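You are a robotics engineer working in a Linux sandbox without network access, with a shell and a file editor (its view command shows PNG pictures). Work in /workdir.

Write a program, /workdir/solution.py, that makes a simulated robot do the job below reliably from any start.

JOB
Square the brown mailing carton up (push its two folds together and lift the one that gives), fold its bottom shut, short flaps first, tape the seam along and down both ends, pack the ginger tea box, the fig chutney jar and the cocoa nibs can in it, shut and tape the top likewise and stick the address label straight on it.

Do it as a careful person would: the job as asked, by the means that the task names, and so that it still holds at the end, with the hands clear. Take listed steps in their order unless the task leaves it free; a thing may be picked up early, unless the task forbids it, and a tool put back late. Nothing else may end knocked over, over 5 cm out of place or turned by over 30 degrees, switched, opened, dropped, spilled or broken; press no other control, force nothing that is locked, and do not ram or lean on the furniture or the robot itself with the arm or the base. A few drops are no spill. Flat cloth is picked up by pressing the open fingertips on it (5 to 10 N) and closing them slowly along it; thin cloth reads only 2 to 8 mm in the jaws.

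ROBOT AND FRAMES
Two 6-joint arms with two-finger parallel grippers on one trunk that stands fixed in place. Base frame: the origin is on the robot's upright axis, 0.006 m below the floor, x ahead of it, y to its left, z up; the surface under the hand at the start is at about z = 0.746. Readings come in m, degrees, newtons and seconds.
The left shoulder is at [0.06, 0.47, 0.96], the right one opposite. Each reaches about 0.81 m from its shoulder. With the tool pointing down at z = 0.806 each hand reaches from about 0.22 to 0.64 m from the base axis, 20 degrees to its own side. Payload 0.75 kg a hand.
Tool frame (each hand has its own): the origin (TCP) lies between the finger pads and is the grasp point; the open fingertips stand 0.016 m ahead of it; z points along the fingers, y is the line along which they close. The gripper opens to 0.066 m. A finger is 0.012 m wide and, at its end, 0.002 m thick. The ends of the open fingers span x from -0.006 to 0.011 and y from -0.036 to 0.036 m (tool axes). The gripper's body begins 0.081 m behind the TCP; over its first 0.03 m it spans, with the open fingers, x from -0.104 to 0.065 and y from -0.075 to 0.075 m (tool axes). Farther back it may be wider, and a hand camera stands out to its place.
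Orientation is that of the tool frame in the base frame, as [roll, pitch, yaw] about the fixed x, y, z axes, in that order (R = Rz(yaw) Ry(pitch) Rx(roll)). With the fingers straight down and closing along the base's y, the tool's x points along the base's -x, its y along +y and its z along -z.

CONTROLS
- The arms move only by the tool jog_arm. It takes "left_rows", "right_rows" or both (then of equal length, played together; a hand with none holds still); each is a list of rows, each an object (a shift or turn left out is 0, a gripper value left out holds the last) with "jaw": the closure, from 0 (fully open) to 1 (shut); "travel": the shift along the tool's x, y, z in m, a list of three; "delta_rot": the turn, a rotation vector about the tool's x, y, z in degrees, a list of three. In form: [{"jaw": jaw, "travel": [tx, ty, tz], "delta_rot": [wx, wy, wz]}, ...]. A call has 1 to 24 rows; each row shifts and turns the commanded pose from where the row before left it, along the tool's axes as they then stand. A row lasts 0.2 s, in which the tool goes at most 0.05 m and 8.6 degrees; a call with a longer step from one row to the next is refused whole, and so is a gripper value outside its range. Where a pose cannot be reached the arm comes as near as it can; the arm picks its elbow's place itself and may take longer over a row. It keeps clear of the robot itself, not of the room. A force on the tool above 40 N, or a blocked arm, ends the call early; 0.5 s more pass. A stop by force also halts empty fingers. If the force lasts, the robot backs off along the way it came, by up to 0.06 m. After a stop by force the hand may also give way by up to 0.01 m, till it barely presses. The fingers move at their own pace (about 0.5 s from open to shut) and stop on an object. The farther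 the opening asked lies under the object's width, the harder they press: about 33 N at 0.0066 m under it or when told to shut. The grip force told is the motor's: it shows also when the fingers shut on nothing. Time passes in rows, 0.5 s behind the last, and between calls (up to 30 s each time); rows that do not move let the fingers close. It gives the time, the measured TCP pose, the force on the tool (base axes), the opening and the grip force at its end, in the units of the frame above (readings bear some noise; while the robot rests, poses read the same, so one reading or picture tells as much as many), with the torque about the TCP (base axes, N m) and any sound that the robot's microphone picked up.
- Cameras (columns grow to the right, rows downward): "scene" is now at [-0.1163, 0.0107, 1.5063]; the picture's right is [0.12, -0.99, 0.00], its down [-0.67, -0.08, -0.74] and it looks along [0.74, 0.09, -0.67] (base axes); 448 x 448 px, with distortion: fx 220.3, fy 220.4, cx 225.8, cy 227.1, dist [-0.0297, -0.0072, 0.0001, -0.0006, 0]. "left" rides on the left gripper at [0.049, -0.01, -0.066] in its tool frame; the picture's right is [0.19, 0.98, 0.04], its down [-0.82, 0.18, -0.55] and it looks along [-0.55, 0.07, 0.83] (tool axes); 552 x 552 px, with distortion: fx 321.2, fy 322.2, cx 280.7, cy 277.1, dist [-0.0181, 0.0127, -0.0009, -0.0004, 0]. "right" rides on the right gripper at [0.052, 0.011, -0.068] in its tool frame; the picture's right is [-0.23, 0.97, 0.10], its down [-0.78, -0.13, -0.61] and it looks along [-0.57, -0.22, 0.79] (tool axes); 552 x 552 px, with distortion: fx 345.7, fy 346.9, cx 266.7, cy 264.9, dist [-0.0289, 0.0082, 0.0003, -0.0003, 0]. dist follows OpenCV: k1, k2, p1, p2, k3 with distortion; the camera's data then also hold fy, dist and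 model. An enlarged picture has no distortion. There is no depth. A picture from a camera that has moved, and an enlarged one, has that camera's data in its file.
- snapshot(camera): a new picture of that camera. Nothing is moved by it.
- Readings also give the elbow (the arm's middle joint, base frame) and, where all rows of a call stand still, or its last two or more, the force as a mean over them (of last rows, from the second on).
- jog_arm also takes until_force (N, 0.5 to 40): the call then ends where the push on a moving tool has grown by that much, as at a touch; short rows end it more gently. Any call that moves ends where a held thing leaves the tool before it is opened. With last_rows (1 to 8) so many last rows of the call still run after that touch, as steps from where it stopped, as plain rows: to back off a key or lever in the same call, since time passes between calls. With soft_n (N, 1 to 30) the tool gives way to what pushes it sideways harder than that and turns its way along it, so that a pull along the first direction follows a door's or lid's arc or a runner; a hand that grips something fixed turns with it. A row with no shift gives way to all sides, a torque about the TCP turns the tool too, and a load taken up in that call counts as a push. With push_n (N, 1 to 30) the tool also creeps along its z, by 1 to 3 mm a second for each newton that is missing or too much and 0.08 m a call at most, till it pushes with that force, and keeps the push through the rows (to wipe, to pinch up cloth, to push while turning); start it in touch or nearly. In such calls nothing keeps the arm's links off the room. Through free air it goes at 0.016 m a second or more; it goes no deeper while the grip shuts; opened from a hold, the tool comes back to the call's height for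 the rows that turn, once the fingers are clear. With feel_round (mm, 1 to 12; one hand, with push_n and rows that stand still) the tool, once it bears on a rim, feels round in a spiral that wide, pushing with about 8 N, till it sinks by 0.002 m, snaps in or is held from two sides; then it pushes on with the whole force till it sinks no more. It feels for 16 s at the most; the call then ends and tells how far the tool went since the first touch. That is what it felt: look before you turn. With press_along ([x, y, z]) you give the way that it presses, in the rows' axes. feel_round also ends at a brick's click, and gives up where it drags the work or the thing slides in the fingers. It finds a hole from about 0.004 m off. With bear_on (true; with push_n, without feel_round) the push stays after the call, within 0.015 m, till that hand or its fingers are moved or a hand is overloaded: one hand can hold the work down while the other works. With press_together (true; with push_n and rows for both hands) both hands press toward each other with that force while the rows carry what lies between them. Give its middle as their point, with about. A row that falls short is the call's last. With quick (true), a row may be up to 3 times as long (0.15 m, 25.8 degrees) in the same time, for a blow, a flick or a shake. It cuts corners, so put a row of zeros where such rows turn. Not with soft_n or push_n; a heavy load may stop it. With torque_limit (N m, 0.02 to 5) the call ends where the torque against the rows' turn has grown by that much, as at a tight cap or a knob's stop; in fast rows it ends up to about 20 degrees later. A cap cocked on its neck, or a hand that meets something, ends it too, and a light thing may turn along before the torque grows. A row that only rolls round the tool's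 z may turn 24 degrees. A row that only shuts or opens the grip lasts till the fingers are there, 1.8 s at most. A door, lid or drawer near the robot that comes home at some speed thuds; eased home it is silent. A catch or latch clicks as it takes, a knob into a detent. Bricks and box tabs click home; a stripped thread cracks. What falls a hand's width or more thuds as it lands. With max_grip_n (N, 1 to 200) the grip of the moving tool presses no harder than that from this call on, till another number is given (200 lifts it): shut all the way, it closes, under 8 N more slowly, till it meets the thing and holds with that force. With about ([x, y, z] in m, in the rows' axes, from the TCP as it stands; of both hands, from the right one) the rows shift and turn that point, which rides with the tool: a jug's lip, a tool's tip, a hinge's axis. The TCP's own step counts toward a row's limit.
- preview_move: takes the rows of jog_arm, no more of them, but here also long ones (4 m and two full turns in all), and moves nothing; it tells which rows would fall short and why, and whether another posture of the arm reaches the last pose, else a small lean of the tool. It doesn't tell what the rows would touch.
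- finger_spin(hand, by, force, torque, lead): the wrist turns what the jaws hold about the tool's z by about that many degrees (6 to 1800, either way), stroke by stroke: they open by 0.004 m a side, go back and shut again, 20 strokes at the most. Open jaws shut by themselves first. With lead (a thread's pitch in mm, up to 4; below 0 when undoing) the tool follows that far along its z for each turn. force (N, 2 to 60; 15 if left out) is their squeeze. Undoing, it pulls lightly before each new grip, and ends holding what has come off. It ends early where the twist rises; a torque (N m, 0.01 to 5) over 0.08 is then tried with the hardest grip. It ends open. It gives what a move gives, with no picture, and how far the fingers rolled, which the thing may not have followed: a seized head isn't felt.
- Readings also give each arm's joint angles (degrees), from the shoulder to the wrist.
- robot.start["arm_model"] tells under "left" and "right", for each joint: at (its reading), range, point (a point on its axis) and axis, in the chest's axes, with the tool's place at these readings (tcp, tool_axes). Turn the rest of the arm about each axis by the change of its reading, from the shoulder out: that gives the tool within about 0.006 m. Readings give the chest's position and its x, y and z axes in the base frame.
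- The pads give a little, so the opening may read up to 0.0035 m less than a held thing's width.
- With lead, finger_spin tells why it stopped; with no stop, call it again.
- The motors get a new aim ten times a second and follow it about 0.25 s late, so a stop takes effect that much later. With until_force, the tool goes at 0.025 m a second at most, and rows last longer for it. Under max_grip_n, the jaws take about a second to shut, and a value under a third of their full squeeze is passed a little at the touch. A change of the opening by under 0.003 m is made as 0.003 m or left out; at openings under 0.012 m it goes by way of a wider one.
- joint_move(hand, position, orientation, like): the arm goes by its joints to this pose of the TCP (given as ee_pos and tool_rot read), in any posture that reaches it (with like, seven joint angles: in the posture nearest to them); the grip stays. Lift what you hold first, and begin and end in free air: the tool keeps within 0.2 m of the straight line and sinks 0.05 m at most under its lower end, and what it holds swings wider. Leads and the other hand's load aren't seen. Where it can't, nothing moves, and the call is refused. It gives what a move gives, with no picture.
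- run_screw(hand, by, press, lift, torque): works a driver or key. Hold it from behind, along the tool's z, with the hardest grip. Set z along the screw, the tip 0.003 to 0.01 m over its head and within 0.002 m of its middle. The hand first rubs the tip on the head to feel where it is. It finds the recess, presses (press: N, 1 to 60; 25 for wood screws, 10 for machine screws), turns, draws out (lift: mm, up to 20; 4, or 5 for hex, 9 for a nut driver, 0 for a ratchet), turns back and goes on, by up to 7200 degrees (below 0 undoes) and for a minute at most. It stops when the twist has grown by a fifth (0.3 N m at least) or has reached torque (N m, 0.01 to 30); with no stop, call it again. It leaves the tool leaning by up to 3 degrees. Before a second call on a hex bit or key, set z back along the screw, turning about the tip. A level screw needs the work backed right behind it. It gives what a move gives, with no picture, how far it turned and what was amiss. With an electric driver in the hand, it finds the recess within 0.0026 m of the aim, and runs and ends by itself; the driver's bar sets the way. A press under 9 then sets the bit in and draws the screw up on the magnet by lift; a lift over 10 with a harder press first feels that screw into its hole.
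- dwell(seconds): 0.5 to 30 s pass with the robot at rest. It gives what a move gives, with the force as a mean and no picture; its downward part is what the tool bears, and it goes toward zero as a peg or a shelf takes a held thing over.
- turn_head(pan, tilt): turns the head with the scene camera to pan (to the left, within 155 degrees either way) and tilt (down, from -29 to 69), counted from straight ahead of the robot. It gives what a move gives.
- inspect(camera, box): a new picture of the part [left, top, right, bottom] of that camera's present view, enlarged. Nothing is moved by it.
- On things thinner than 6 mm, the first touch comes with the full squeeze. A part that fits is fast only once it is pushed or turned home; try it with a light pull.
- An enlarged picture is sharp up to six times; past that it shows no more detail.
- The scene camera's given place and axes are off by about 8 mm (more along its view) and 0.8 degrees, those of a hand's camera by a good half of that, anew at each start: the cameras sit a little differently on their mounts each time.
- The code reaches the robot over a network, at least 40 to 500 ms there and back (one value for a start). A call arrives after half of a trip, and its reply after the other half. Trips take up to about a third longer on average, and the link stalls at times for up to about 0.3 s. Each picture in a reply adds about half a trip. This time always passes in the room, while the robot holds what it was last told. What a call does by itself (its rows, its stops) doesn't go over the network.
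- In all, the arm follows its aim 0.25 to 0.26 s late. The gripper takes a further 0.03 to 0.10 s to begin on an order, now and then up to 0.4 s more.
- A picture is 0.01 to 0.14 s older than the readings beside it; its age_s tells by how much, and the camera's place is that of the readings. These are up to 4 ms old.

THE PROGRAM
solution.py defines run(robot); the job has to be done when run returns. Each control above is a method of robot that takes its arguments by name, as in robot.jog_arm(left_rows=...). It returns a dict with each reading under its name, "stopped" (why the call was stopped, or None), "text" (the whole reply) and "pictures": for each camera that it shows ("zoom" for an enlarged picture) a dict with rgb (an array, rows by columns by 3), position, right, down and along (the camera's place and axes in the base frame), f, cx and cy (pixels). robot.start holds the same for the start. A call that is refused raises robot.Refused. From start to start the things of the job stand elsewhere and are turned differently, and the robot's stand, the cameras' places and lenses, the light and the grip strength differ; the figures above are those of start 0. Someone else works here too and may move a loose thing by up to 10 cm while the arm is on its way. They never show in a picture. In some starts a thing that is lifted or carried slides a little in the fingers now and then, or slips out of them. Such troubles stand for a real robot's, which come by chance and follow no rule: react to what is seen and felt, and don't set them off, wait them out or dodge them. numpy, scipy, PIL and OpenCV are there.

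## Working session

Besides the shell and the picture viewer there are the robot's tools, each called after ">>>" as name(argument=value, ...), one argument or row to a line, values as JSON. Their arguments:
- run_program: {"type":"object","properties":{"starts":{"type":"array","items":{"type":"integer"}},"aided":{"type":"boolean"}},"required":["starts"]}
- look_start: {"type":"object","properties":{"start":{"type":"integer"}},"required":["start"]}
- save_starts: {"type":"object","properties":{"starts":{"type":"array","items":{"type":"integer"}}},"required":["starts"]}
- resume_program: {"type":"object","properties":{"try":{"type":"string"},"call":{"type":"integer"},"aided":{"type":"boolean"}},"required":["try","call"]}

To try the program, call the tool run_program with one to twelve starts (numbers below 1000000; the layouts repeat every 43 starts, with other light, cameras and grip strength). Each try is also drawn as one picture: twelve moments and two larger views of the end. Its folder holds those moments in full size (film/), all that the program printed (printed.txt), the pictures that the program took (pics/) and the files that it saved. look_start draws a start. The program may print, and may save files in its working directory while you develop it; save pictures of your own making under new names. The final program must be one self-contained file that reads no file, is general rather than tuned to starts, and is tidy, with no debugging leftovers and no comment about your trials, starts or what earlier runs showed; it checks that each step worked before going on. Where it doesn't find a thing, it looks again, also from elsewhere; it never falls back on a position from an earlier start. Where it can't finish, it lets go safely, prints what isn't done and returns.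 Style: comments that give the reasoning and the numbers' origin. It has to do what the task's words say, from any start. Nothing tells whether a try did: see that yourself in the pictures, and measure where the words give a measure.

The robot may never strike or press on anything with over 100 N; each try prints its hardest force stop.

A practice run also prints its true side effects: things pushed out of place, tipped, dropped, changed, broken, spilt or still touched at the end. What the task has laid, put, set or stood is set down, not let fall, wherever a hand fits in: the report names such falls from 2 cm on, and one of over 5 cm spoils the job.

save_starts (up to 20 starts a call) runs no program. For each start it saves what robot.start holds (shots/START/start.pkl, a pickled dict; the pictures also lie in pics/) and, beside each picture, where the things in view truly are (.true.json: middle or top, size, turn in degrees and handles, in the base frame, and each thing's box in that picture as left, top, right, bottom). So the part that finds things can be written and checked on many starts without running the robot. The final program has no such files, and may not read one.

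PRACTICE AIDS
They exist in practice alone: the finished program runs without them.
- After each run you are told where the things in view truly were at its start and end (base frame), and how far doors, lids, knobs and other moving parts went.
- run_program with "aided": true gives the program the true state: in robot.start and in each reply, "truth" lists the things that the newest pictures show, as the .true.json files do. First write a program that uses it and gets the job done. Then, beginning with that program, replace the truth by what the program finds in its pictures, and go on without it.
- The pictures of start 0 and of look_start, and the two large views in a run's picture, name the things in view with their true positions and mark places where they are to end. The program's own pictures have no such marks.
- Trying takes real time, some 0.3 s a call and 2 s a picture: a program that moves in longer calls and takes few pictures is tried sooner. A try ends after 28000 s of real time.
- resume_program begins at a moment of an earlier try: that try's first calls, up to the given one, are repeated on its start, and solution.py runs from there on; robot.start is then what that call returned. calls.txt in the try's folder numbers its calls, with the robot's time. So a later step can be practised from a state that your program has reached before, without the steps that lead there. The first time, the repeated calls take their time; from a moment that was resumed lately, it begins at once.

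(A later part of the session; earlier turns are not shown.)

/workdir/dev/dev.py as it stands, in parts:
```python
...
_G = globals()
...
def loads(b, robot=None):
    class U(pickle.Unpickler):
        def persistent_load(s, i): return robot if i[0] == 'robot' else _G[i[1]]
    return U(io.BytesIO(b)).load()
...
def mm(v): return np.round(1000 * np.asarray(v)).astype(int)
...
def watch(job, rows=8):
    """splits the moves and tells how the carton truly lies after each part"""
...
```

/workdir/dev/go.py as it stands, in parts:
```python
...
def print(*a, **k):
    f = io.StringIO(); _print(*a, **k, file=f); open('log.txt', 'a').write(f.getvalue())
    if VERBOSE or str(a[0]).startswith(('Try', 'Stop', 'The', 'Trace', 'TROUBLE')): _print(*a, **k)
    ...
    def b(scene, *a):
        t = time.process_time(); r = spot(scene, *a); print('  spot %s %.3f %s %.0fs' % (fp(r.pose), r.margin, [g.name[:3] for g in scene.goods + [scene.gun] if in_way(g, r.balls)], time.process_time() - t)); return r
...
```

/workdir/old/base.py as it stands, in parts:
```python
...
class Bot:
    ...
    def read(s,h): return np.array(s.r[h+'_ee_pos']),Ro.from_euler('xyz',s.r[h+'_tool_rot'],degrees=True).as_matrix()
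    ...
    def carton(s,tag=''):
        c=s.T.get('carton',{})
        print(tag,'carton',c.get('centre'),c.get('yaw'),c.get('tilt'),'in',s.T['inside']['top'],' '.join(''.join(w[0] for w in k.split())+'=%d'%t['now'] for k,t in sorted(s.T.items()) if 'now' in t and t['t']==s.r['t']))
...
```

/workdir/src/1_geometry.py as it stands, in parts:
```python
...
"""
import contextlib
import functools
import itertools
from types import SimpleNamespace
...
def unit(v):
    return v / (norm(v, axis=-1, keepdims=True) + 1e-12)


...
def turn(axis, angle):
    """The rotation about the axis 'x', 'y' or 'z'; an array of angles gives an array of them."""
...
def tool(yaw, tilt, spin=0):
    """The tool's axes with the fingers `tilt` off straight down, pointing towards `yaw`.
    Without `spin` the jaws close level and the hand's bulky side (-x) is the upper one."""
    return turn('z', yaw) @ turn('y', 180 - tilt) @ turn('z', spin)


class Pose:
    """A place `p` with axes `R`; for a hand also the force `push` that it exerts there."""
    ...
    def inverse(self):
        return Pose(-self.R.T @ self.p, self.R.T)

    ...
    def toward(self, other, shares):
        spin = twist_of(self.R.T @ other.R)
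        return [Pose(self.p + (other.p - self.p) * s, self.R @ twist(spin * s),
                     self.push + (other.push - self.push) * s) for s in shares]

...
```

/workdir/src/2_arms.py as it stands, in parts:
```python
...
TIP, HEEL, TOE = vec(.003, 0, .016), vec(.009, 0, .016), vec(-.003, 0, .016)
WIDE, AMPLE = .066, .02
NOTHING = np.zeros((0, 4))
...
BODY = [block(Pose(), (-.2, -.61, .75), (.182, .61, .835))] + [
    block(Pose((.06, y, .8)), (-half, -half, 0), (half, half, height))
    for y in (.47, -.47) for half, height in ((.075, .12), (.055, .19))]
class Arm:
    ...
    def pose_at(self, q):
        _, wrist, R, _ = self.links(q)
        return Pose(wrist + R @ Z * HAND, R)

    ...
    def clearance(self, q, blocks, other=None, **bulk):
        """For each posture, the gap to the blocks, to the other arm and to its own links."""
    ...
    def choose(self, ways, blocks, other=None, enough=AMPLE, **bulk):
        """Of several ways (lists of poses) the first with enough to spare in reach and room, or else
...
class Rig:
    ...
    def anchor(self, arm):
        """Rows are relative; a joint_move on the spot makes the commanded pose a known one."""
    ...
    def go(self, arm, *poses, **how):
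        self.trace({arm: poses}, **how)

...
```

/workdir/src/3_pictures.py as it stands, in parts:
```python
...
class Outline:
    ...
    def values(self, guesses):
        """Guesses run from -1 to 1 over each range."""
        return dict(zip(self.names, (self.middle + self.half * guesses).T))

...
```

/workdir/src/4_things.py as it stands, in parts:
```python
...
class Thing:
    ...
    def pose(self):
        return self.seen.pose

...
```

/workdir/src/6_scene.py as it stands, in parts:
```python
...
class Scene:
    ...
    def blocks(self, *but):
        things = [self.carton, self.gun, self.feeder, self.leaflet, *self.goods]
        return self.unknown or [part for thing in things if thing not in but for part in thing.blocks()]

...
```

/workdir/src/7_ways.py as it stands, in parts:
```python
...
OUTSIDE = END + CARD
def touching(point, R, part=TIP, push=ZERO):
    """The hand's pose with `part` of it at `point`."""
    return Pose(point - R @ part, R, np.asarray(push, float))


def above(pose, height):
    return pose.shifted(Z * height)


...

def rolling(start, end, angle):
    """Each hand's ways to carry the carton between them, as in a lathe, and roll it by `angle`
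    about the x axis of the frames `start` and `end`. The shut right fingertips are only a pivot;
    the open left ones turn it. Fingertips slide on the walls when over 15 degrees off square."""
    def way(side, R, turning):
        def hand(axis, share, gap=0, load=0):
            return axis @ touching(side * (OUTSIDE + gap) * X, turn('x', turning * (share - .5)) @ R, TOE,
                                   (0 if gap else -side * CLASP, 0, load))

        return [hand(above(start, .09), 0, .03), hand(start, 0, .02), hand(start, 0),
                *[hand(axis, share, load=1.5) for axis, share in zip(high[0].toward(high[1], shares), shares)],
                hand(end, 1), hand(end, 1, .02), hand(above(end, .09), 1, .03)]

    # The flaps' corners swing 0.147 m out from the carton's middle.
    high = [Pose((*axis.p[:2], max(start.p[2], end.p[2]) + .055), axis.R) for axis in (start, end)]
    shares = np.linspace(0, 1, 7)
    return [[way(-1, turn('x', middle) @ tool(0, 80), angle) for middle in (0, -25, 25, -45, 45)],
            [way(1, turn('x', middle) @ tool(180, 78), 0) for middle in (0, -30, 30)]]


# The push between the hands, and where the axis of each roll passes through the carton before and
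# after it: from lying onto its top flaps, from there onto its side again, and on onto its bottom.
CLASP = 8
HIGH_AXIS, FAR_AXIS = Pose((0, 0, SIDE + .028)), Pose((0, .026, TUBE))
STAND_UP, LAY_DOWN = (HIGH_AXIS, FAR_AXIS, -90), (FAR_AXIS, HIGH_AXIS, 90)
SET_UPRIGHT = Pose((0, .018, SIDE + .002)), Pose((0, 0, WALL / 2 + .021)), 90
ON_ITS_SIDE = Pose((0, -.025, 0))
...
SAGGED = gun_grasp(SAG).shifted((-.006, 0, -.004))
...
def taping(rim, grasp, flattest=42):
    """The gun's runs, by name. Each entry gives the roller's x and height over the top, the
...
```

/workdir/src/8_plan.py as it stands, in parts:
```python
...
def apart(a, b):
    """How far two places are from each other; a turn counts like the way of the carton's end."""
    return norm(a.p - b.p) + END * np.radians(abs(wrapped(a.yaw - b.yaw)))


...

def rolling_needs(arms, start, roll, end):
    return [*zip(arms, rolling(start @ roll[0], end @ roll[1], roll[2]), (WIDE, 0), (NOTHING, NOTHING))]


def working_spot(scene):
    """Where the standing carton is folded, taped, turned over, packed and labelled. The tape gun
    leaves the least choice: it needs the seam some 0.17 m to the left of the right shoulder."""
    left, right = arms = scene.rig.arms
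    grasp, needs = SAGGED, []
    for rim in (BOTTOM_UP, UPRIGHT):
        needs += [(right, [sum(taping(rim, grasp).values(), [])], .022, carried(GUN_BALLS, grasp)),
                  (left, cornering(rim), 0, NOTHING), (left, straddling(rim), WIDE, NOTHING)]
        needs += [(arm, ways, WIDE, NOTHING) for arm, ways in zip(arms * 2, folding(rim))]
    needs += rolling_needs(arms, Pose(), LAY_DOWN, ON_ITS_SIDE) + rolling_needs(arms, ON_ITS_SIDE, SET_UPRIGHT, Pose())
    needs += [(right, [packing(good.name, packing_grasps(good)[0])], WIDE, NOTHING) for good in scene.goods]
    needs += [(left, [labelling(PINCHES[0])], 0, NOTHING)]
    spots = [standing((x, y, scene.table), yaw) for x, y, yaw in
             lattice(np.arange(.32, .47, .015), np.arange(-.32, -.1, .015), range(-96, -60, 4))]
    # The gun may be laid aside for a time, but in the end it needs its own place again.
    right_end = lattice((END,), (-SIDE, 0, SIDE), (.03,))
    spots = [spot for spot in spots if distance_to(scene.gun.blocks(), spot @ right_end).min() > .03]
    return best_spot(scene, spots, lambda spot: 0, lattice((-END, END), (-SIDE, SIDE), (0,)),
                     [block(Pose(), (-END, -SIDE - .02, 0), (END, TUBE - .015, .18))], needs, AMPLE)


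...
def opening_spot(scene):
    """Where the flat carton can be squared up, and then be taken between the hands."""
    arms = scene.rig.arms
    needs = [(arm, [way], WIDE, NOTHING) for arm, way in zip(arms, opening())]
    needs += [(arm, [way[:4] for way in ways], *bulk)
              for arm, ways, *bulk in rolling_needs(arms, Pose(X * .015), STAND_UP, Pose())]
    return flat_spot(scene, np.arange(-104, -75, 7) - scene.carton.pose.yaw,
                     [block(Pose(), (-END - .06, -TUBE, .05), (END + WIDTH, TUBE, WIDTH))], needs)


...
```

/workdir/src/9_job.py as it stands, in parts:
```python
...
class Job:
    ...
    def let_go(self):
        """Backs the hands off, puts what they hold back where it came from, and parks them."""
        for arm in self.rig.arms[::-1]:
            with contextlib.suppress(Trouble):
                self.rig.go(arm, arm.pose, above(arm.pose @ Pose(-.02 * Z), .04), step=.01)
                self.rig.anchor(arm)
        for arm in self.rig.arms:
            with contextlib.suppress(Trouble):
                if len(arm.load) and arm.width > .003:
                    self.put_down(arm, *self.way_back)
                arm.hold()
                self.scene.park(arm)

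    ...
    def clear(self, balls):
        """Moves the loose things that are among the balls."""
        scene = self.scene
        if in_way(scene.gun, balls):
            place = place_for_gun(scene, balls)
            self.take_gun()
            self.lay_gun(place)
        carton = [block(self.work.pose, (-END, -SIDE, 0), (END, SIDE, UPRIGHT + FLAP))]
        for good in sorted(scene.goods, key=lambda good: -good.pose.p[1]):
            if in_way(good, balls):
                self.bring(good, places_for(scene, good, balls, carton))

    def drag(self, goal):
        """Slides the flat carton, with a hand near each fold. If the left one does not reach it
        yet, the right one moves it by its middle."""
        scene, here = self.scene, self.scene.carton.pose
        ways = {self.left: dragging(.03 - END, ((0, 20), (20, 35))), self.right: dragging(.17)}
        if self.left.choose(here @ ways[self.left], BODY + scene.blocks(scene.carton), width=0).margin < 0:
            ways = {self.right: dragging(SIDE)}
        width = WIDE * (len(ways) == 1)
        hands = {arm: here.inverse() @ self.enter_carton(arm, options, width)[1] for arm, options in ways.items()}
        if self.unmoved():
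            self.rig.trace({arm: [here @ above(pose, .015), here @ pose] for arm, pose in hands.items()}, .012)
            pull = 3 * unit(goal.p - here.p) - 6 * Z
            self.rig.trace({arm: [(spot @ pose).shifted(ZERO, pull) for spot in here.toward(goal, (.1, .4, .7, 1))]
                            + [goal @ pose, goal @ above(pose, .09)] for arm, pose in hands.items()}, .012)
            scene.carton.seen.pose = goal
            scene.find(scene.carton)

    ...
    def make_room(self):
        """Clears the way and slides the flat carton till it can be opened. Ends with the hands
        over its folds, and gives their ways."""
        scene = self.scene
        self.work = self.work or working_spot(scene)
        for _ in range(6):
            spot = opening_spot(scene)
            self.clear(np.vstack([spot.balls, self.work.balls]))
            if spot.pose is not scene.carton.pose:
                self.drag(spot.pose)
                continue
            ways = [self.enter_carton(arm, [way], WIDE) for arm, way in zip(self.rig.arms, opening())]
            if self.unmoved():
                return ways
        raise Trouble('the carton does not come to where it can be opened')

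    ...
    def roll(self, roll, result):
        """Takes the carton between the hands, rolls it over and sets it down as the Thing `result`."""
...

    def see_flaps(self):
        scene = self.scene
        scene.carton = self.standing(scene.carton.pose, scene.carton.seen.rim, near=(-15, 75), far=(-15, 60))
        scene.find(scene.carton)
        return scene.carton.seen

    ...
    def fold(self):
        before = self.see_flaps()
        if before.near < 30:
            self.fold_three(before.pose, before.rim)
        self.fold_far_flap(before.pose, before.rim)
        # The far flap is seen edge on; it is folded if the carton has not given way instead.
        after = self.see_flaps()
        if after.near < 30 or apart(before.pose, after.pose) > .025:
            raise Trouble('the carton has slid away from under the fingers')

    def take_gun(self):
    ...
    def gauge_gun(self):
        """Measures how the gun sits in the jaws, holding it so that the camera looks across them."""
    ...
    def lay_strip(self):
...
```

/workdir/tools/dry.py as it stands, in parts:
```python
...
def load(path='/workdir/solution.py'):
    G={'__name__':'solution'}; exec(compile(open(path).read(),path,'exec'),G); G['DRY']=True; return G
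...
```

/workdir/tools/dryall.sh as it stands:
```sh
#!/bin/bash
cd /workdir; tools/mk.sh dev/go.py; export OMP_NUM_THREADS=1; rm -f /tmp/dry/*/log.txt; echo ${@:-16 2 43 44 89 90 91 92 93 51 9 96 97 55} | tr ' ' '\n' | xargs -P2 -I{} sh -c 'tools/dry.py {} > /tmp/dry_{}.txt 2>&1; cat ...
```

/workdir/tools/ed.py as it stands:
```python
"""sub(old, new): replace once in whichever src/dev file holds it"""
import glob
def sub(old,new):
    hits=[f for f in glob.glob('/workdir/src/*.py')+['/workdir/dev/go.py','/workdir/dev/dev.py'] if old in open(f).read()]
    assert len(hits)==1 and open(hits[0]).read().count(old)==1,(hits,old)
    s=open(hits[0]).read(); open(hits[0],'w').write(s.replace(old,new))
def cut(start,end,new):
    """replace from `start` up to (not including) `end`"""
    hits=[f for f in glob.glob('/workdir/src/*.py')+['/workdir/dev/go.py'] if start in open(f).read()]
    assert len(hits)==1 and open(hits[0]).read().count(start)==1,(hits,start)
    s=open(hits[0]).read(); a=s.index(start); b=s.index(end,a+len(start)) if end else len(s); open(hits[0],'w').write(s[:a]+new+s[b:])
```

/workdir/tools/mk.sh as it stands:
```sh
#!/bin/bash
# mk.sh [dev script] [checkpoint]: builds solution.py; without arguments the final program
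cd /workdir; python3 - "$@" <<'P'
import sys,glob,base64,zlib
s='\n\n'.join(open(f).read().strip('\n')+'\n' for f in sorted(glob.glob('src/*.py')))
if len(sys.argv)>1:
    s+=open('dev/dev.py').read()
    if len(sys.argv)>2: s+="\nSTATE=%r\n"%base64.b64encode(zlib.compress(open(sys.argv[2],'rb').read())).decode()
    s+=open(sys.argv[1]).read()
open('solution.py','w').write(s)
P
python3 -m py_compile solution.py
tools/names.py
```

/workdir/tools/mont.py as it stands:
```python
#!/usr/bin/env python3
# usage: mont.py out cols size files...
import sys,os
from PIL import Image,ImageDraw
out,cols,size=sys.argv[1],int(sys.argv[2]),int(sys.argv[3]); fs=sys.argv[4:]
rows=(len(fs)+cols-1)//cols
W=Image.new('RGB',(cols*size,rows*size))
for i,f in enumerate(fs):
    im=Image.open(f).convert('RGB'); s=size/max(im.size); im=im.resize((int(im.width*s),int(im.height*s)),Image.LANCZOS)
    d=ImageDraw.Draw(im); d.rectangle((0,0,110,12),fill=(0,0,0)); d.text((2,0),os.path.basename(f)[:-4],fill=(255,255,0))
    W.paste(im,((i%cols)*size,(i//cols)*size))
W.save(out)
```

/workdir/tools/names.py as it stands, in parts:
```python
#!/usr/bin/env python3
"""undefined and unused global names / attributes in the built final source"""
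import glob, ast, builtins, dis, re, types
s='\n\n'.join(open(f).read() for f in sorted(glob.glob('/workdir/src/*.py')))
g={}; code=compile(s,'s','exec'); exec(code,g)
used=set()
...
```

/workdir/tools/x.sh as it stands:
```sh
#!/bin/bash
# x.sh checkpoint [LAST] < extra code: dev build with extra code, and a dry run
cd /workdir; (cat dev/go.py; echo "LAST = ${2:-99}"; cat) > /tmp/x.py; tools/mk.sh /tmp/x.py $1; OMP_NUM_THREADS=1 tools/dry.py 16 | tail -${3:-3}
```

```bash
cd /workdir && tools/mk.sh dev/go.py && cat > study/mid.py <<'P'
import sys,glob; sys.path.insert(0,'/workdir/tools'); import lab; from lab import *
import inspect
for st in sys.argv[1].split():
    sc=loads(open('/tmp/scene%s.pkl'%st,'rb').read()); W=working_spot(sc); O=opening_spot(sc); L=sc.rig.left; fixed=BODY+sc.blocks(sc.carton,sc.gun,*sc.goods)
    print(st,np.round(W.pose.p[:2],3),round(W.pose.yaw),np.round(O.pose.p[:2],3),round(O.pose.yaw),end=' | ')
    for a,r,b in((O.pose@Pose(X*.015),STAND_UP,W.pose),(W.pose,LAY_DOWN,W.pose@ON_ITS_SIDE),(W.pose@ON_ITS_SIDE,SET_UPRIGHT,W.pose)):
        print(*[mm(L.choose([w],fixed,width=WIDE).margin) for w in rolling(a@r[0],b@r[1],r[2])[0]],end=' | ')
    print(why(L,rolling(O.pose@Pose(X*.015)@STAND_UP[0],W.pose@STAND_UP[1],-90)[0][0],fixed,width=WIDE))
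P
export OMP_NUM_THREADS=1; python3 study/mid.py "16 2 43 44 89 90 91" > /tmp/a.txt & python3 study/mid.py "92 93 51 9 96 97 55" > /tmp/b.txt; wait; echo "middles 0 -25 25 -45 45"; cat /tmp/a.txt /tmp/b.txt
```

```text
middles 0 -25 25 -45 45
16 [ 0.365 -0.215] -76 [ 0.412 -0.103] -83 | 20 20 20 20 20 | 14 20 2 20 -29 | 20 20 -9 20 -18 | bend-1 span 0.453@10 joint2 left 23@10 q5 46@7 leap 17 clear 0.045@1
2 [ 0.35 -0.23] -76 [ 0.341 -0.215] -83 | 20 20 20 20 -9 | 8 6 -7 16 -21 | 16 20 -14 10 -33 | bend-1 span 0.456@10 joint2 left 23@2 q5 38@5 leap 18 clear 0.043@10
43 [ 0.395 -0.2  ] -72 [ 0.363 -0.071] -97 | 20 20 20 20 20 | 20 20 12 20 -19 | 20 20 8 20 -3 | bend-1 span 0.451@10 joint2 left 25@10 q5 45@9 leap 15 clear 0.058@10
44 [ 0.335 -0.23 ] -80 [ 0.378 -0.195] -76 | 20 20 20 20 0 | 11 5 -3 13 -26 | 20 20 -18 20 -33 | bend-1 span 0.460@10 joint2 left 23@2 q5 39@5 leap 20 clear 0.053@1
89 [ 0.35  -0.215] -76 [ 0.345 -0.023] -90 | 20 20 20 20 20 | 7 6 -8 15 -22 | 16 20 -15 20 -33 | bend-1 span 0.448@10 joint2 left 25@10 q5 45@9 leap 18 clear 0.059@10
90 [ 0.38 -0.23] -72 [ 0.468 -0.126] -83 | 20 20 20 20 20 | 12 20 -2 20 -24 | 20 20 -6 20 -18 | bend-1 span 0.464@10 joint2 left 20@2 q5 41@7 leap 15 clear 0.056@2
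91 [ 0.335 -0.23 ] -80 [ 0.351 -0.233] -83 | 20 20 20 20 -2 | 9 5 -4 12 -28 | 20 20 -20 19 -33 | bend-1 span 0.469@2 joint2 left 18@2 q5 38@5 leap 19 clear 0.059@10
92 [ 0.365 -0.185] -72 [ 0.332 -0.238] -90 | 20 20 20 20 7 | -2 6 -16 13 -27 | 7 20 -19 20 -33 | bend-1 span 0.473@2 joint2 left 18@2 q5 41@5 leap 15 clear 0.051@10
93 [ 0.35  -0.215] -76 [ 0.37  -0.197] -90 | 20 20 20 20 20 | 7 6 -7 15 -22 | 16 20 -14 20 -33 | bend-1 span 0.463@2 joint2 left 20@2 q5 42@6 leap 16 clear 0.058@2
51 [ 0.365 -0.215] -76 [ 0.356 -0.195] -90 | 20 20 20 20 20 | 16 20 3 20 -27 | 20 20 -8 20 -18 | bend-1 span 0.454@2 joint2 left 20@2 q5 43@6 leap 16 clear 0.059@2
9 [ 0.35  -0.215] -76 [ 0.391 -0.202] -90 | 20 20 20 20 20 | 9 7 -6 17 -20 | 16 20 -12 20 -33 | bend-1 span 0.480@2 joint2 left 18@2 q5 42@6 leap 15 clear 0.050@1
96 [ 0.35  -0.215] -76 [ 0.386 -0.14 ] -76 | 20 20 20 20 9 | 9 7 -5 17 -19 | 16 20 -12 20 -33 | bend-1 span 0.445@10 joint2 left 26@10 q5 41@6 leap 19 clear 0.058@10
97 [ 0.38  -0.215] -72 [ 0.364 -0.23 ] -76 | -1 7 11 15 -16 | -1 7 -7 15 -34 | 20 4 -11 -33 -18 | bend-1 span 0.463@2 joint2 left 18@2 q5 36@5 leap 19 clear -0.001@11
55 [ 0.365 -0.215] -76 [ 0.324 -0.241] -90 | 20 20 20 20 -2 | 12 20 0 20 -33 | 20 20 -11 20 -18 | bend-1 span 0.476@2 joint2 left 17@2 q5 40@5 leap 17 clear 0.059@10
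```

```bash
cd /workdir && cat > /tmp/t.py <<'P'
import sys,glob; sys.path.insert(0,'/workdir/tools'); import lab; from lab import *
job,n,T,k=loads(open('runs/077_start5/ck02_140.pkl','rb').read()); F=job.scene.carton.pose
for e in pickle.load(open('runs/081_start5/log.pkl','rb')):
    if 160<e[0]<180:
        a=job.left if e[1]=='left' else job.right; P=F.inverse()@a.pose_at(e[3]+a.offset)
        print(e[0],e[1],[mm(P@(TOE+Y*s*.033*(a is job.left))) for s in(1,-1)],np.round(P.R[:,2],2),e[8])
print(job.left.offset,job.right.offset)
P
python3 /tmp/t.py; tools/mont.py /tmp/m.jpg 3 520 runs/081_start5/w1{64,66,68,70,72,74}.jpg
```

```text
162 left [array([-135,   31,  103]), array([-135,  -35,  103])] [ 0.98  0.01 -0.18] [-5.7, 11.3, 6.8]
162 right [array([133,   1, 102]), array([133,   1, 102])] [-0.98 -0.   -0.21] [-8.1, 1.3, 5.1]
164 left [array([-113,   28,  109]), array([-113,  -38,  108])] [ 0.99 -0.01 -0.16] [-10.6, 27.4, 9.0]
164 right [array([114,  -1, 103]), array([114,  -1, 103])] [-0.98 -0.   -0.21] [12.2, -17.2, -8.1]
172 left [array([-152,   15,  153]), array([-152,   14,  218])] [ 0.99 -0.15  0.01] [0.8, 3.2, 2.9]
172 right [array([ 74,  21, 181]), array([ 74,  21, 181])] [-0.98 -0.03 -0.2 ] [-7.4, -8.5, 2.2]
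176 left [array([-174,   15,   91]), array([-173,   15,  157])] [ 0.99 -0.14 -0.  ] [7.5, -11.0, -9.7]
176 right [array([ 94,  22, 125]), array([ 94,  22, 125])] [-0.98 -0.03 -0.21] [-7.4, 3.3, 3.3]
178 left [array([-183,   14,  179]), array([-183,   14,  245])] [ 0.99 -0.15  0.  ] [7.5, -10.2, -8.1]
178 right [array([105,  22, 215]), array([105,  22, 215])] [-0.98 -0.03 -0.22] [-2.1, 1.8, -7.2]
[ 0.9284  0.031  -0.2183 -4.0565  0.9633  1.0296] [-0.2121  0.0636  0.0403  0.5513 -0.0529 -1.2724]
```

View /tmp/m.jpg

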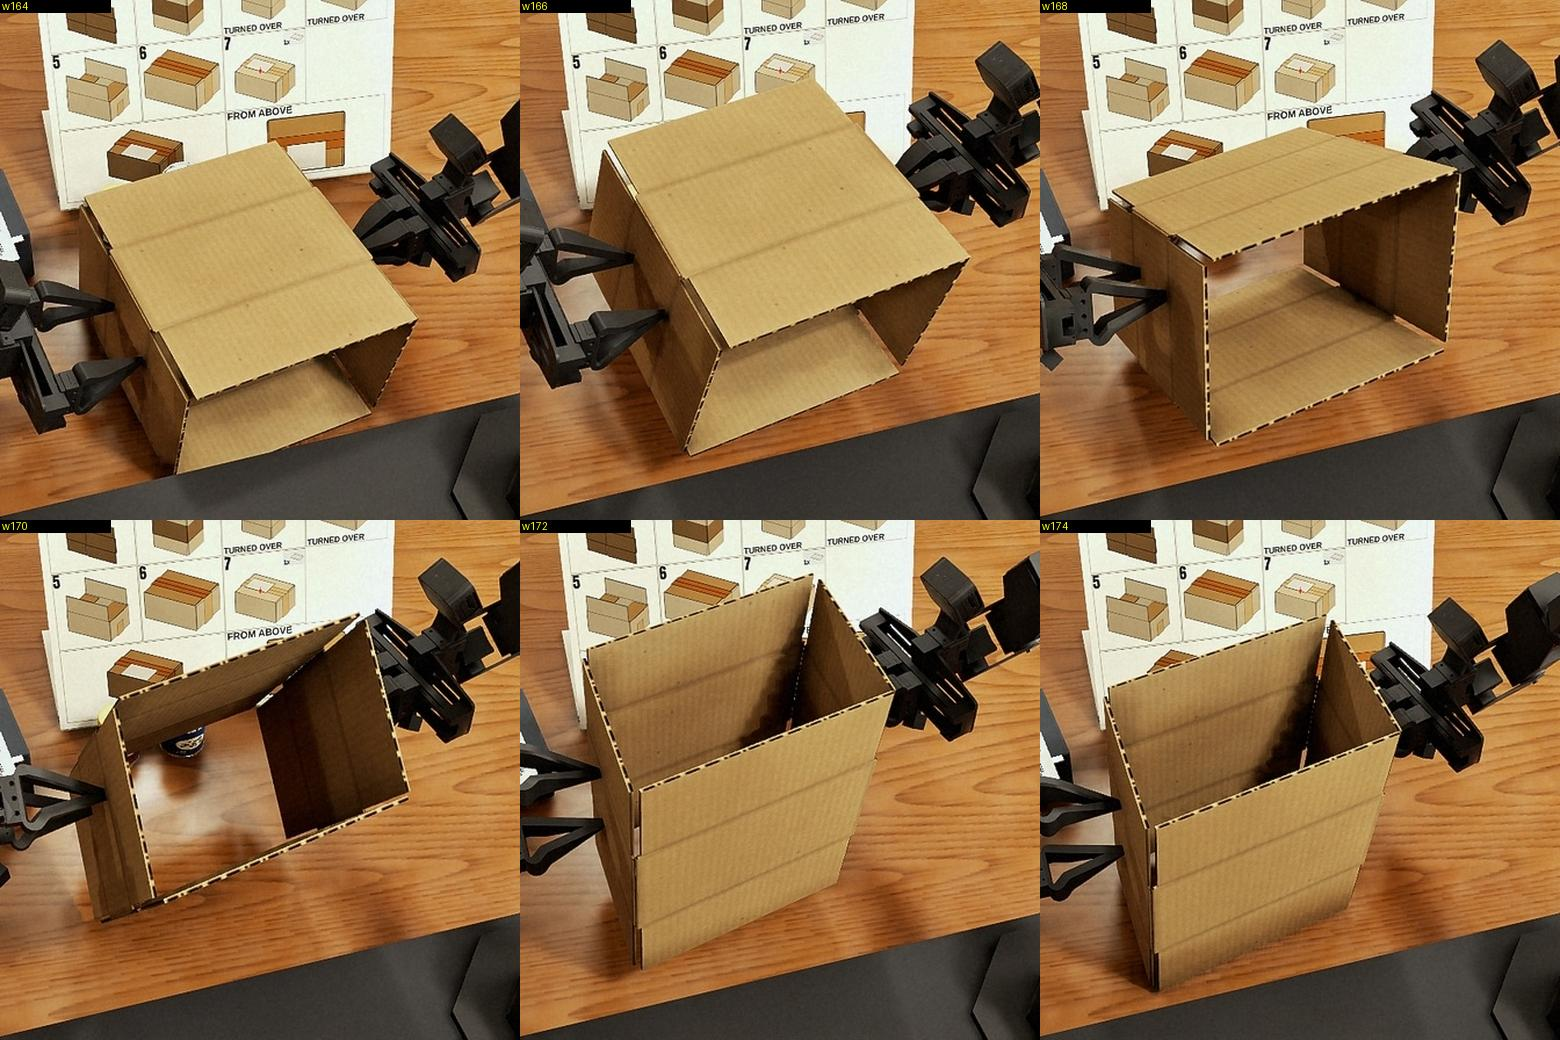

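```bash
cd /workdir && python3 - <<'P'
import sys; sys.path.insert(0,'tools')
from ed import *
cut('def rolling(start','# The push between','''def rolling(start, end, angle):
    """Each hand's ways to carry the carton between them, as in a lathe, and roll it by `angle`
    about the x axis of the frames `start` and `end`. The shut right fingertips are only a pivot;
    the open left ones turn it. Fingertips slide on the walls when over 15 degrees off square."""
    def way(side, R, turning):
        def hand(axis, share, gap=0, load=0):
            return axis @ touching(side * (OUTSIDE + gap) * X, turn('x', turning * (share - .5)) @ R, TOE,
                                   (0 if gap else -side * CLASP, 0, load))

        return [hand(above(start, .09), 0, .03), hand(start, 0, .02), hand(start, 0),
                *[hand(axis, share, load=weight) for axis, share in zip(high[0].toward(high[1], shares), shares)],
                hand(end, 1), hand(end, 1, .02), hand(above(end, .09), 1, .03)]

    # The flaps' corners swing 0.147 m out from the carton's middle. Unless it is rolled, it slides.
    lift, weight = (.055, 1.5) if angle else (0, 0)
    high = [Pose((*axis.p[:2], max(start.p[2], end.p[2]) + lift), axis.R) for axis in (start, end)]
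    shares = np.linspace(0, 1, 7)
    # Till it is taped, the left fingertips keep it square; for that they must not lie along its creases.
    middles = (0, 25, 45, -10) if angle < 0 else (0, -25, 25, -45, 45)
    return [[way(-1, turn('x', middle) @ tool(0, 80), angle) for middle in middles],
            [way(1, turn('x', middle) @ tool(180, 78), 0) for middle in (0, -30, 30)]]


''')
sub('''def rolling_needs(arms, start, roll, end):
    return [*zip(arms, rolling(start @ roll[0], end @ roll[1], roll[2]), (WIDE, 0), (NOTHING, NOTHING))]
''','''def rolling_needs(arms, start, roll, end, part=slice(None)):
    return [(arm, [way[part] for way in ways], width, NOTHING)
            for arm, ways, width in zip(arms, rolling(start @ roll[0], end @ roll[1], roll[2]), (WIDE, 0))]
''')
sub('''    needs += [(arm, [way[:4] for way in ways], *bulk)
              for arm, ways, *bulk in rolling_needs(arms, Pose(X * .015), STAND_UP, Pose())]
''','''    needs += rolling_needs(arms, Pose(X * .015), STAND_UP, Pose(), slice(4))
''')
sub('''    needs += rolling_needs(arms, Pose(), LAY_DOWN''','''    needs += rolling_needs(arms, Pose(), STAND_UP, Pose(), slice(-5, None))
    needs += rolling_needs(arms, Pose(), LAY_DOWN''')
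sub('''                self.rig.anchor(arm)
        for arm in self.rig.arms:
            with contextlib''','''                self.rig.anchor(arm)
                for _ in range(5):
                    if arm.clearance(arm.q, self.scene.blocks())[0] < .01:
                        self.rig.go(arm, above(arm.aim @ Pose(-.008 * Z), .02), step=.01)
        for arm in self.rig.arms:
            with contextlib''')
sub('''    def drag(self, goal):''','''    def drag(self, goal, force):''')
sub('''unit(goal.p - here.p) - 6 * Z''','''unit(goal.p - here.p) - force * Z''')
sub('''        for _ in range(6):
            spot = opening_spot(scene)''','''        for force in (7, 8, 10, 12, 14, 14):
            spot = opening_spot(scene)''')
sub('''self.drag(spot.pose)''','''self.drag(spot.pose, force)''')
sub('''    def see_flaps(self):
''','''    def settle(self, slack=.03):
        """Slides the standing carton back to its spot if it has strayed, which also squares it."""
        seen = self.scene.carton.seen
        if apart(seen.pose, self.work.pose) > slack or abs(seen.skew - 90) > 6:
            result, axis = copy.deepcopy(self.scene.carton), Pose(Z * (seen.rim - .028))
            result.seen.pose = self.work.pose
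            self.roll((axis, axis, 0), result)

    def see_flaps(self):
''')
sub('''        before = self.see_flaps()
        if before.near < 30:''','''        self.see_flaps()
        self.settle()
        before = self.scene.carton.seen
        if before.near < 30:''')
sub('import contextlib\n','import contextlib\nimport copy\n')
P
sed -n '60,143p' src/1_geometry.py
```

```text
def heading(yaw):
    return np.stack([cos(yaw), sin(yaw), 0 * cos(yaw)], -1)


def turn(axis, angle):
    """The rotation about the axis 'x', 'y' or 'z'; an array of angles gives an array of them."""
    k = 'xyz'.index(axis)
    i, j = (k + 1) % 3, (k + 2) % 3
    R = np.zeros(np.shape(angle) + (3, 3))
    R[..., k, k] = 1
    R[..., i, i] = R[..., j, j] = cos(angle)
    R[..., j, i] = sin(angle)
    R[..., i, j] = -R[..., j, i]
    return R


def twist(vector):
    return cv2.Rodrigues(np.radians(vector))[0]


def twist_of(R):
    return Rotation.from_matrix(R).as_rotvec(degrees=True)


def tool(yaw, tilt, spin=0):
    """The tool's axes with the fingers `tilt` off straight down, pointing towards `yaw`.
    Without `spin` the jaws close level and the hand's bulky side (-x) is the upper one."""
    return turn('z', yaw) @ turn('y', 180 - tilt) @ turn('z', spin)


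class Pose:
    """A place `p` with axes `R`; for a hand also the force `push` that it exerts there."""

    def __init__(self, p=ZERO, R=np.eye(3), push=ZERO):
        self.p, self.R, self.push = np.asarray(p, float), R, push

    def __matmul__(self, other):
        """Carries a pose, a list of them or points from this frame into its parent."""
        if isinstance(other, Pose):
            return Pose(self.p + self.R @ other.p, self.R @ other.R, self.R @ other.push)
        if isinstance(other, list):
            return [self @ item for item in other]
        return self.p + other @ self.R.T

    def inverse(self):
        return Pose(-self.R.T @ self.p, self.R.T)

    def shifted(self, by, push=ZERO):
        return Pose(self.p + by, self.R, push)

    def toward(self, other, shares):
        spin = twist_of(self.R.T @ other.R)
        return [Pose(self.p + (other.p - self.p) * s, self.R @ twist(spin * s),
                     self.push + (other.push - self.push) * s) for s in shares]

    @property
    def yaw(self):
        return atan2(self.R[1, 0], self.R[0, 0])


def standing(p, yaw):
    return Pose(p, turn('z', yaw))


def block(frame, low, high):
    """An obstacle between two corners given in `frame`: (pose of its middle, half sizes)."""
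    return frame @ Pose(np.add(low, high) / 2), np.subtract(high, low) / 2


def distance_to(blocks, points):
    """How far each point is from the nearest block; negative inside one."""
    least = np.full(points.shape[:-1], 1.0)
    for pose, half in blocks:
        out = np.abs((points - pose.p) @ pose.R) - half
        outside = np.sqrt((np.maximum(out, 0) ** 2).sum(-1))
        least = np.minimum(least, outside + np.minimum(out.max(-1), 0))
    return least


def lattice(*axes):
    return np.array(list(itertools.product(*axes)), float)
```

```bash
cd /workdir && python3 - <<'P'
import sys; sys.path.insert(0,'tools')
from ed import *
sub('''        scene = self.scene
        self.take_gun()
        self.gauge_gun()
        self.lay_strip()
        rim = scene.carton.seen.rim
''','''        scene = self.scene
        rim = self.see_flaps().rim
        way = scene.carton.pose @ sum(taping(rim, SAGGED, 45).values(), [])
        self.settle(.03 if self.right.choose([way], BODY).margin > 0 else .008)
        self.take_gun()
        self.gauge_gun()
        self.lay_strip()
''')
sub("near=(-15, 75), far=(-15, 60))","near=(-15, 90), far=(-15, 90))")
P
ls runs/081_start5/*.pkl; tail -2 runs/081_start5/calls.txt | cut -c1-150
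tools/x.sh runs/081_start5/ck03_179.pkl 3 <<'E'
VERBOSE=False
def before(job, robot):
    if not _G.get('DRY'): watch(job, 8)
E
```

```text
runs/081_start5/ck03_179.pkl
runs/081_start5/fits.pkl
runs/081_start5/log.pkl
269 525.2 s jog_arm
270 525.5 s inspect
The end
== dry 16: 20 calls, 0 pics, sim 66 s, cpu 0 s
```

>>> resume_program(
  try="081_start5",
  call=179,
  aided=true,
)

```text
start 5: the program ran to its end; ended at 554 s after 101 calls; force stops 0; side effects: none; picture: runs/082_start5/film.png
truly, at the start (base frame, m): brown mailing carton middle [0.368, -0.337, 0.74], turned -85.0 degrees; ginger tea box middle [0.266, -0.007, 0.77], turned -122.0 degrees; brown mailing carton inside top [0.324, -0.341, 0.817], turned -85.0 degrees; fig chutney jar middle [0.413, -0.09, 0.772], turned -102.0 degrees; cocoa nibs can middle [0.365, 0.008, 0.776], turned -103.0 degrees; address label middle [0.52, -0.029, 0.814], turned -84.0 degrees; brown mailing carton back wall middle [0.382, -0.486, 0.75], turned to 178.0 degrees (shut 90.0, open 0.0); brown mailing carton left wall middle [0.365, -0.302, 0.747], turned to 2.0 degrees (shut 90.0, open 0.0); brown mailing carton back bottom flap middle [0.293, -0.494, 0.75], turned to 0.0 degrees (shut 90.0, open 0.0); brown mailing carton front bottom flap middle [0.28, -0.345, 0.74], turned to 0.0 degrees (shut 90.0, open 0.0); brown mailing carton left bottom flap middle [0.281, -0.309, 0.747], turned to 0.0 degrees (shut 90.0, open 0.0); brown mailing carton back top flap middle [0.47, -0.478, 0.75], turned to 0.0 degrees (shut 90.0, open 0.0); brown mailing carton front top flap middle [0.457, -0.329, 0.74], turned to 0.0 degrees (shut 90.0, open 0.0); brown mailing carton left top flap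 middle [0.45, -0.294, 0.747], turned to 0.0 degrees (shut 90.0, open 0.0); carton leaflet middle [0.675, -0.358, 0.871], turned -95.0 degrees
truly, at the end (base frame, m): brown mailing carton middle [0.269, -0.234, 0.865], turned -80.0 degrees; ginger tea box middle [0.399, 0.084, 0.77], turned 59.0 degrees; brown mailing carton inside top [0.345, -0.22, 0.91], turned -80.0 degrees; fig chutney jar middle [0.54, -0.198, 0.772], turned -42.0 degrees; cocoa nibs can middle [0.542, -0.278, 0.776], turned -81.0 degrees; address label middle [0.52, -0.029, 0.814], turned -84.0 degrees; brown mailing carton left bottom flap middle [0.332, -0.147, 0.914], turned to 86.8 degrees (shut 90.0, open 0.0); brown mailing carton front bottom flap middle [0.299, -0.228, 0.939], turned to 52.0 degrees (shut 90.0, open 0.0); brown mailing carton back bottom flap middle [0.394, -0.211, 0.943], turned to 45.1 degrees (shut 90.0, open 0.0); brown mailing carton right bottom flap middle [0.358, -0.292, 0.914], turned to 87.4 degrees (shut 90.0, open 0.0); brown mailing carton left wall middle [0.326, -0.11, 0.865], turned to 90.3 degrees (shut 90.0, open 0.0); brown mailing carton right wall middle [0.365, -0.33, 0.865], turned to 90.3 degrees (shut 90.0, open 0.0); brown mailing carton back wall middle [0.421, -0.206, 0.865], turned to 89.7 degrees (shut 90.0, open 0.0); brown mailing carton left top flap middle [0.326, -0.11, 0.78], turned to -0.0 degrees (shut 90.0, open 0.0); brown mailing carton back top flap middle [0.42, -0.206, 0.776], turned to 0.9 degrees (shut 90.0, open 0.0); brown mailing carton front top flap middle [0.27, -0.234, 0.776], turned to 1.1 degrees (shut 90.0, open 0.0)
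truly, parts that move: brown mailing carton back wall turns from 90 (shut) to 0 (open) degrees: 178 at the start, 87.6 to 178 on the way, 89.7 at the end; brown mailing carton left wall turns from 90 (shut) to 0 (open) degrees: 2 at the start, 2 to 92.4 on the way, 90.3 at the end; brown mailing carton back bottom flap turns from 90 (shut) to 0 (open) degrees: 0 at the start, 0 to 89.1 on the way, 45.1 at the end; brown mailing carton front bottom flap turns from 90 (shut) to 0 (open) degrees: 0 at the start, 0 to 90.3 on the way, 52 at the end; brown mailing carton left bottom flap turns from 90 (shut) to 0 (open) degrees: 0 at the start, 0 to 94.7 on the way, 86.8 at the end; brown mailing carton back top flap turns from 90 (shut) to 0 (open) degrees: 0 at the start, -0.1 to 0.9 on the way, 0.9 at the end; brown mailing carton front top flap turns from 90 (shut) to 0 (open) degrees: 0 at the start, 0 to 7.7 on the way, 1.1 at the end; brown mailing carton left top flap turns from 90 (shut) to 0 (open) degrees: 0 at the start, 0 to 0 on the way, -0 at the end
The end
```

```bash
cd /workdir && cat runs/082_start5/log.txt | cut -c1-160 | head -90
```

```text
== 3 fold the bottom shut n=179 t=433
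  180 look standing_carton q0.85 (0.331 -0.224 -78) moved [0 0] skew=79.7 near=1.58 far=-4.96
        true tilt 90 yaw -78.0 mid [ 0.334 -0.222  0.865] bbf=0 btf=0 bw=102 fbf=0 lbf=-0 ltf=-0 lw=78 rbf=-0 rtf=-0 rw=78
182 l[-178   20  156] box [0 2] 0 90 lw=78 
184 l[-211   85  116] box [0 2] 0 90 lw=78 
186 l[-156   51  203] box [0 2] 0 90 lw=78 
188 l[-146   -2  226] box [0 2] 0 90 lw=78 
190 r[145   0 226] box [0 2] 0 90 lw=78 
192 l[-136   -1  139] r[134  -2 137] box [0 2] 0 90 lw=78 
194 l[-115   -4  143] r[114  -1 139] box [-3  3] -1 90 lw=90 
196 l[-108    5  143] r[121  -1 139] box [4 8] -3 90 lw=91 
198 l[-130    5  136] r[141  -3 138] box [4 7] -3 90 lw=91 
200 l[-139    6  226] r[151  -2 229] box [4 7] -3 90 lw=91 
  201 look standing_carton q0.84 (0.335 -0.227 -81) moved [0 3] skew=92 near=1.32 far=-7.34
        true tilt 90 yaw -81.0 mid [ 0.338 -0.226  0.865] bbf=0 bw=89 fbf=0 ftf=0 lbf=-0 ltf=-0 lw=91 rbf=-0 rtf=-0 rw=91
203 l[-144   68  315] box [4 7] -3 90 lw=91 
205 l[-151   84  251] box [4 7] -3 90 lw=91 
207 l[-149   28  237] box [4 7] -3 90 lw=91 
209 r[208  14 262] box [4 7] -3 90 lw=91 
211 r[132  27 287] box [4 7] -3 90 lw=91 
213 r[ 57  36 349] box [4 7] -3 90 lw=91 
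215 r[104  36 271] box [4 7] -3 90 lw=91 
217 l[-122   27  197] r[ 76  38 231] box [3 8] -2 90 lbf=11 lw=91 rbf=11 
219 l[-94  27 182] r[ 39  41 212] box [4 8] -2 90 lbf=48 lw=91 rbf=52 
221 l[-86  25 160] r[ 20  41 174] box [3 8] -1 90 lbf=78 lw=90 rbf=91 
223 r[  8  42 156] box [1 8] -1 90 lbf=94 lw=91 rbf=104 
225 l[-102   26  189] box [0 7] -1 90 lbf=95 lw=91 rbf=105 
227 l[-100  -40  261] box [0 7] -1 90 lbf=95 lw=91 rbf=105 
229 l[-55 -93 236] box [0 7] -1 90 lbf=95 lw=91 rbf=105 
231 l[-56 -50 227] box [-1 13] -3 90 fbf=30 lbf=93 lw=92 rbf=106 
233 l[-53 -27 201] box [-1 13] -3 90 fbf=64 lbf=93 lw=92 rbf=106 
235 l[-54 -23 183] box [-1 13] -3 90 fbf=86 lbf=93 lw=92 rbf=106 
237 r[  6  41 153] box [-1 13] -3 90 fbf=87 lbf=89 lw=92 rbf=90 
239 r[ 37  39 276] box [-1 13] -3 90 fbf=88 lbf=90 lw=92 rbf=90 
241 r[ 66  38 283] box [-1 13] -3 90 fbf=88 lbf=90 lw=92 rbf=90 
243 l[-57 -37 220] box [-2 13] -3 90 fbf=48 lbf=85 lw=92 rbf=88 
245 l[-56 -59 272] box [-2 13] -3 90 fbf=48 lbf=85 lw=92 rbf=88 
  245 enter left 0.006 #1 [-53.  49.  38. -34.  45. -48.] ['<genexpr>', 'enter_carton']
247 l[-50 111 271] box [-2 13] -3 90 fbf=48 lbf=85 lw=92 rbf=88 
249 r[ 29  -1 297] box [-2 13] -3 90 fbf=48 lbf=85 lw=92 rbf=88 
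251 r[ -5 -63 308] box [-2 13] -3 90 fbf=48 lbf=85 lw=92 rbf=88 
253 r[-30 -89 261] box [-2 13] -3 90 fbf=48 lbf=85 lw=92 rbf=88 
255 r[-29 -56 188] box [-1 13] -4 90 fbf=64 lbf=87 lw=92 rbf=89 
257 r[-28 -51 172] box [-1 13] -4 90 fbf=85 lbf=89 lw=92 rbf=90 
259 r[-28 -50 171] box [-1  6] -4 90 fbf=90 ftf=6 lbf=90 lw=92 rbf=90 
261 l[-52  82 229] box [-1  5] -3 90 bbf=18 fbf=90 ftf=6 lbf=90 lw=92 rbf=90 
263 l[-56  50 215] box [-2  4] -3 90 bbf=49 fbf=90 ftf=8 lbf=90 lw=92 rbf=90 
265 l[-53  32 181] box [-2  5] -3 90 bbf=89 fbf=90 ftf=8 lbf=90 lw=92 rbf=90 
267 l[-51  53 226] box [-2  5] -3 90 bbf=46 fbf=90 ftf=7 lbf=90 lw=92 rbf=90 
269 l[-50  67 272] box [-2  5] -3 90 bbf=46 fbf=90 ftf=7 lbf=90 lw=92 rbf=90 
271 l[-129   71  295] box [-2  5] -3 90 bbf=46 fbf=90 ftf=7 lbf=90 lw=92 rbf=90 
273 r[-28 -49 172] box [-2 15] -2 90 bbf=46 fbf=85 lbf=89 lw=92 rbf=90 
275 r[-30 -82 215] box [-1 14] -2 90 bbf=45 fbf=52 lbf=87 lw=90 rbf=87 
277 r[ 50 -68 297] box [-1 14] -2 90 bbf=45 fbf=52 lbf=87 lw=90 rbf=87 
279 r[ 98 -55 320] box [-1 14] -2 90 bbf=45 fbf=52 lbf=87 lw=90 rbf=87 
  280 look standing_carton q0.82 (0.345 -0.221 -80) moved [11  6] skew=91.9 near=48.6 far=43.6
        true tilt 90 yaw -80.0 mid [ 0.345 -0.22   0.865] bbf=45 btf=1 bw=90 fbf=52 lbf=87 ltf=-0 lw=90 rbf=87 rtf=-0 rw=90
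The end
```

```bash
cd /workdir && timeout 570 tools/dryall.sh
```

```text
TROUBLE n=187 fold: the carton has slid away from under the fingers
== dry 2: 187 calls, 5 pics, sim 600 s, cpu 11 s
TROUBLE n=184 fold: the carton has slid away from under the fingers
== dry 16: 184 calls, 5 pics, sim 605 s, cpu 12 s
TROUBLE n=199 fold: the carton has slid away from under the fingers
== dry 44: 199 calls, 5 pics, sim 641 s, cpu 13 s
TROUBLE n=207 fold: the carton has slid away from under the fingers
== dry 43: 207 calls, 5 pics, sim 668 s, cpu 15 s
TROUBLE n=192 fold: the carton has slid away from under the fingers
== dry 90: 192 calls, 5 pics, sim 637 s, cpu 12 s
TROUBLE n=208 fold: the carton has slid away from under the fingers
== dry 89: 208 calls, 5 pics, sim 651 s, cpu 14 s
TROUBLE n=183 fold: the carton has slid away from under the fingers
== dry 91: 183 calls, 5 pics, sim 584 s, cpu 10 s
TROUBLE n=177 fold: the carton has slid away from under the fingers
== dry 92: 177 calls, 5 pics, sim 552 s, cpu 10 s
TROUBLE n=178 fold: the carton has slid away from under the fingers
== dry 93: 178 calls, 5 pics, sim 567 s, cpu 10 s
TROUBLE n=185 fold: the carton has slid away from under the fingers
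== dry 51: 185 calls, 5 pics, sim 575 s, cpu 10 s
TROUBLE n=207 fold: the carton has slid away from under the fingers
== dry 9: 207 calls, 5 pics, sim 652 s, cpu 13 s
TROUBLE n=199 fold: the carton has slid away from under the fingers
== dry 96: 199 calls, 5 pics, sim 640 s, cpu 12 s
TROUBLE n=129 pack bring: no hand can take the ginger tea box
== dry 55: 129 calls, 5 pics, sim 407 s, cpu 10 s
TROUBLE n=197 fold: the carton has slid away from under the fingers
== dry 97: 197 calls, 5 pics, sim 618 s, cpu 11 s
```

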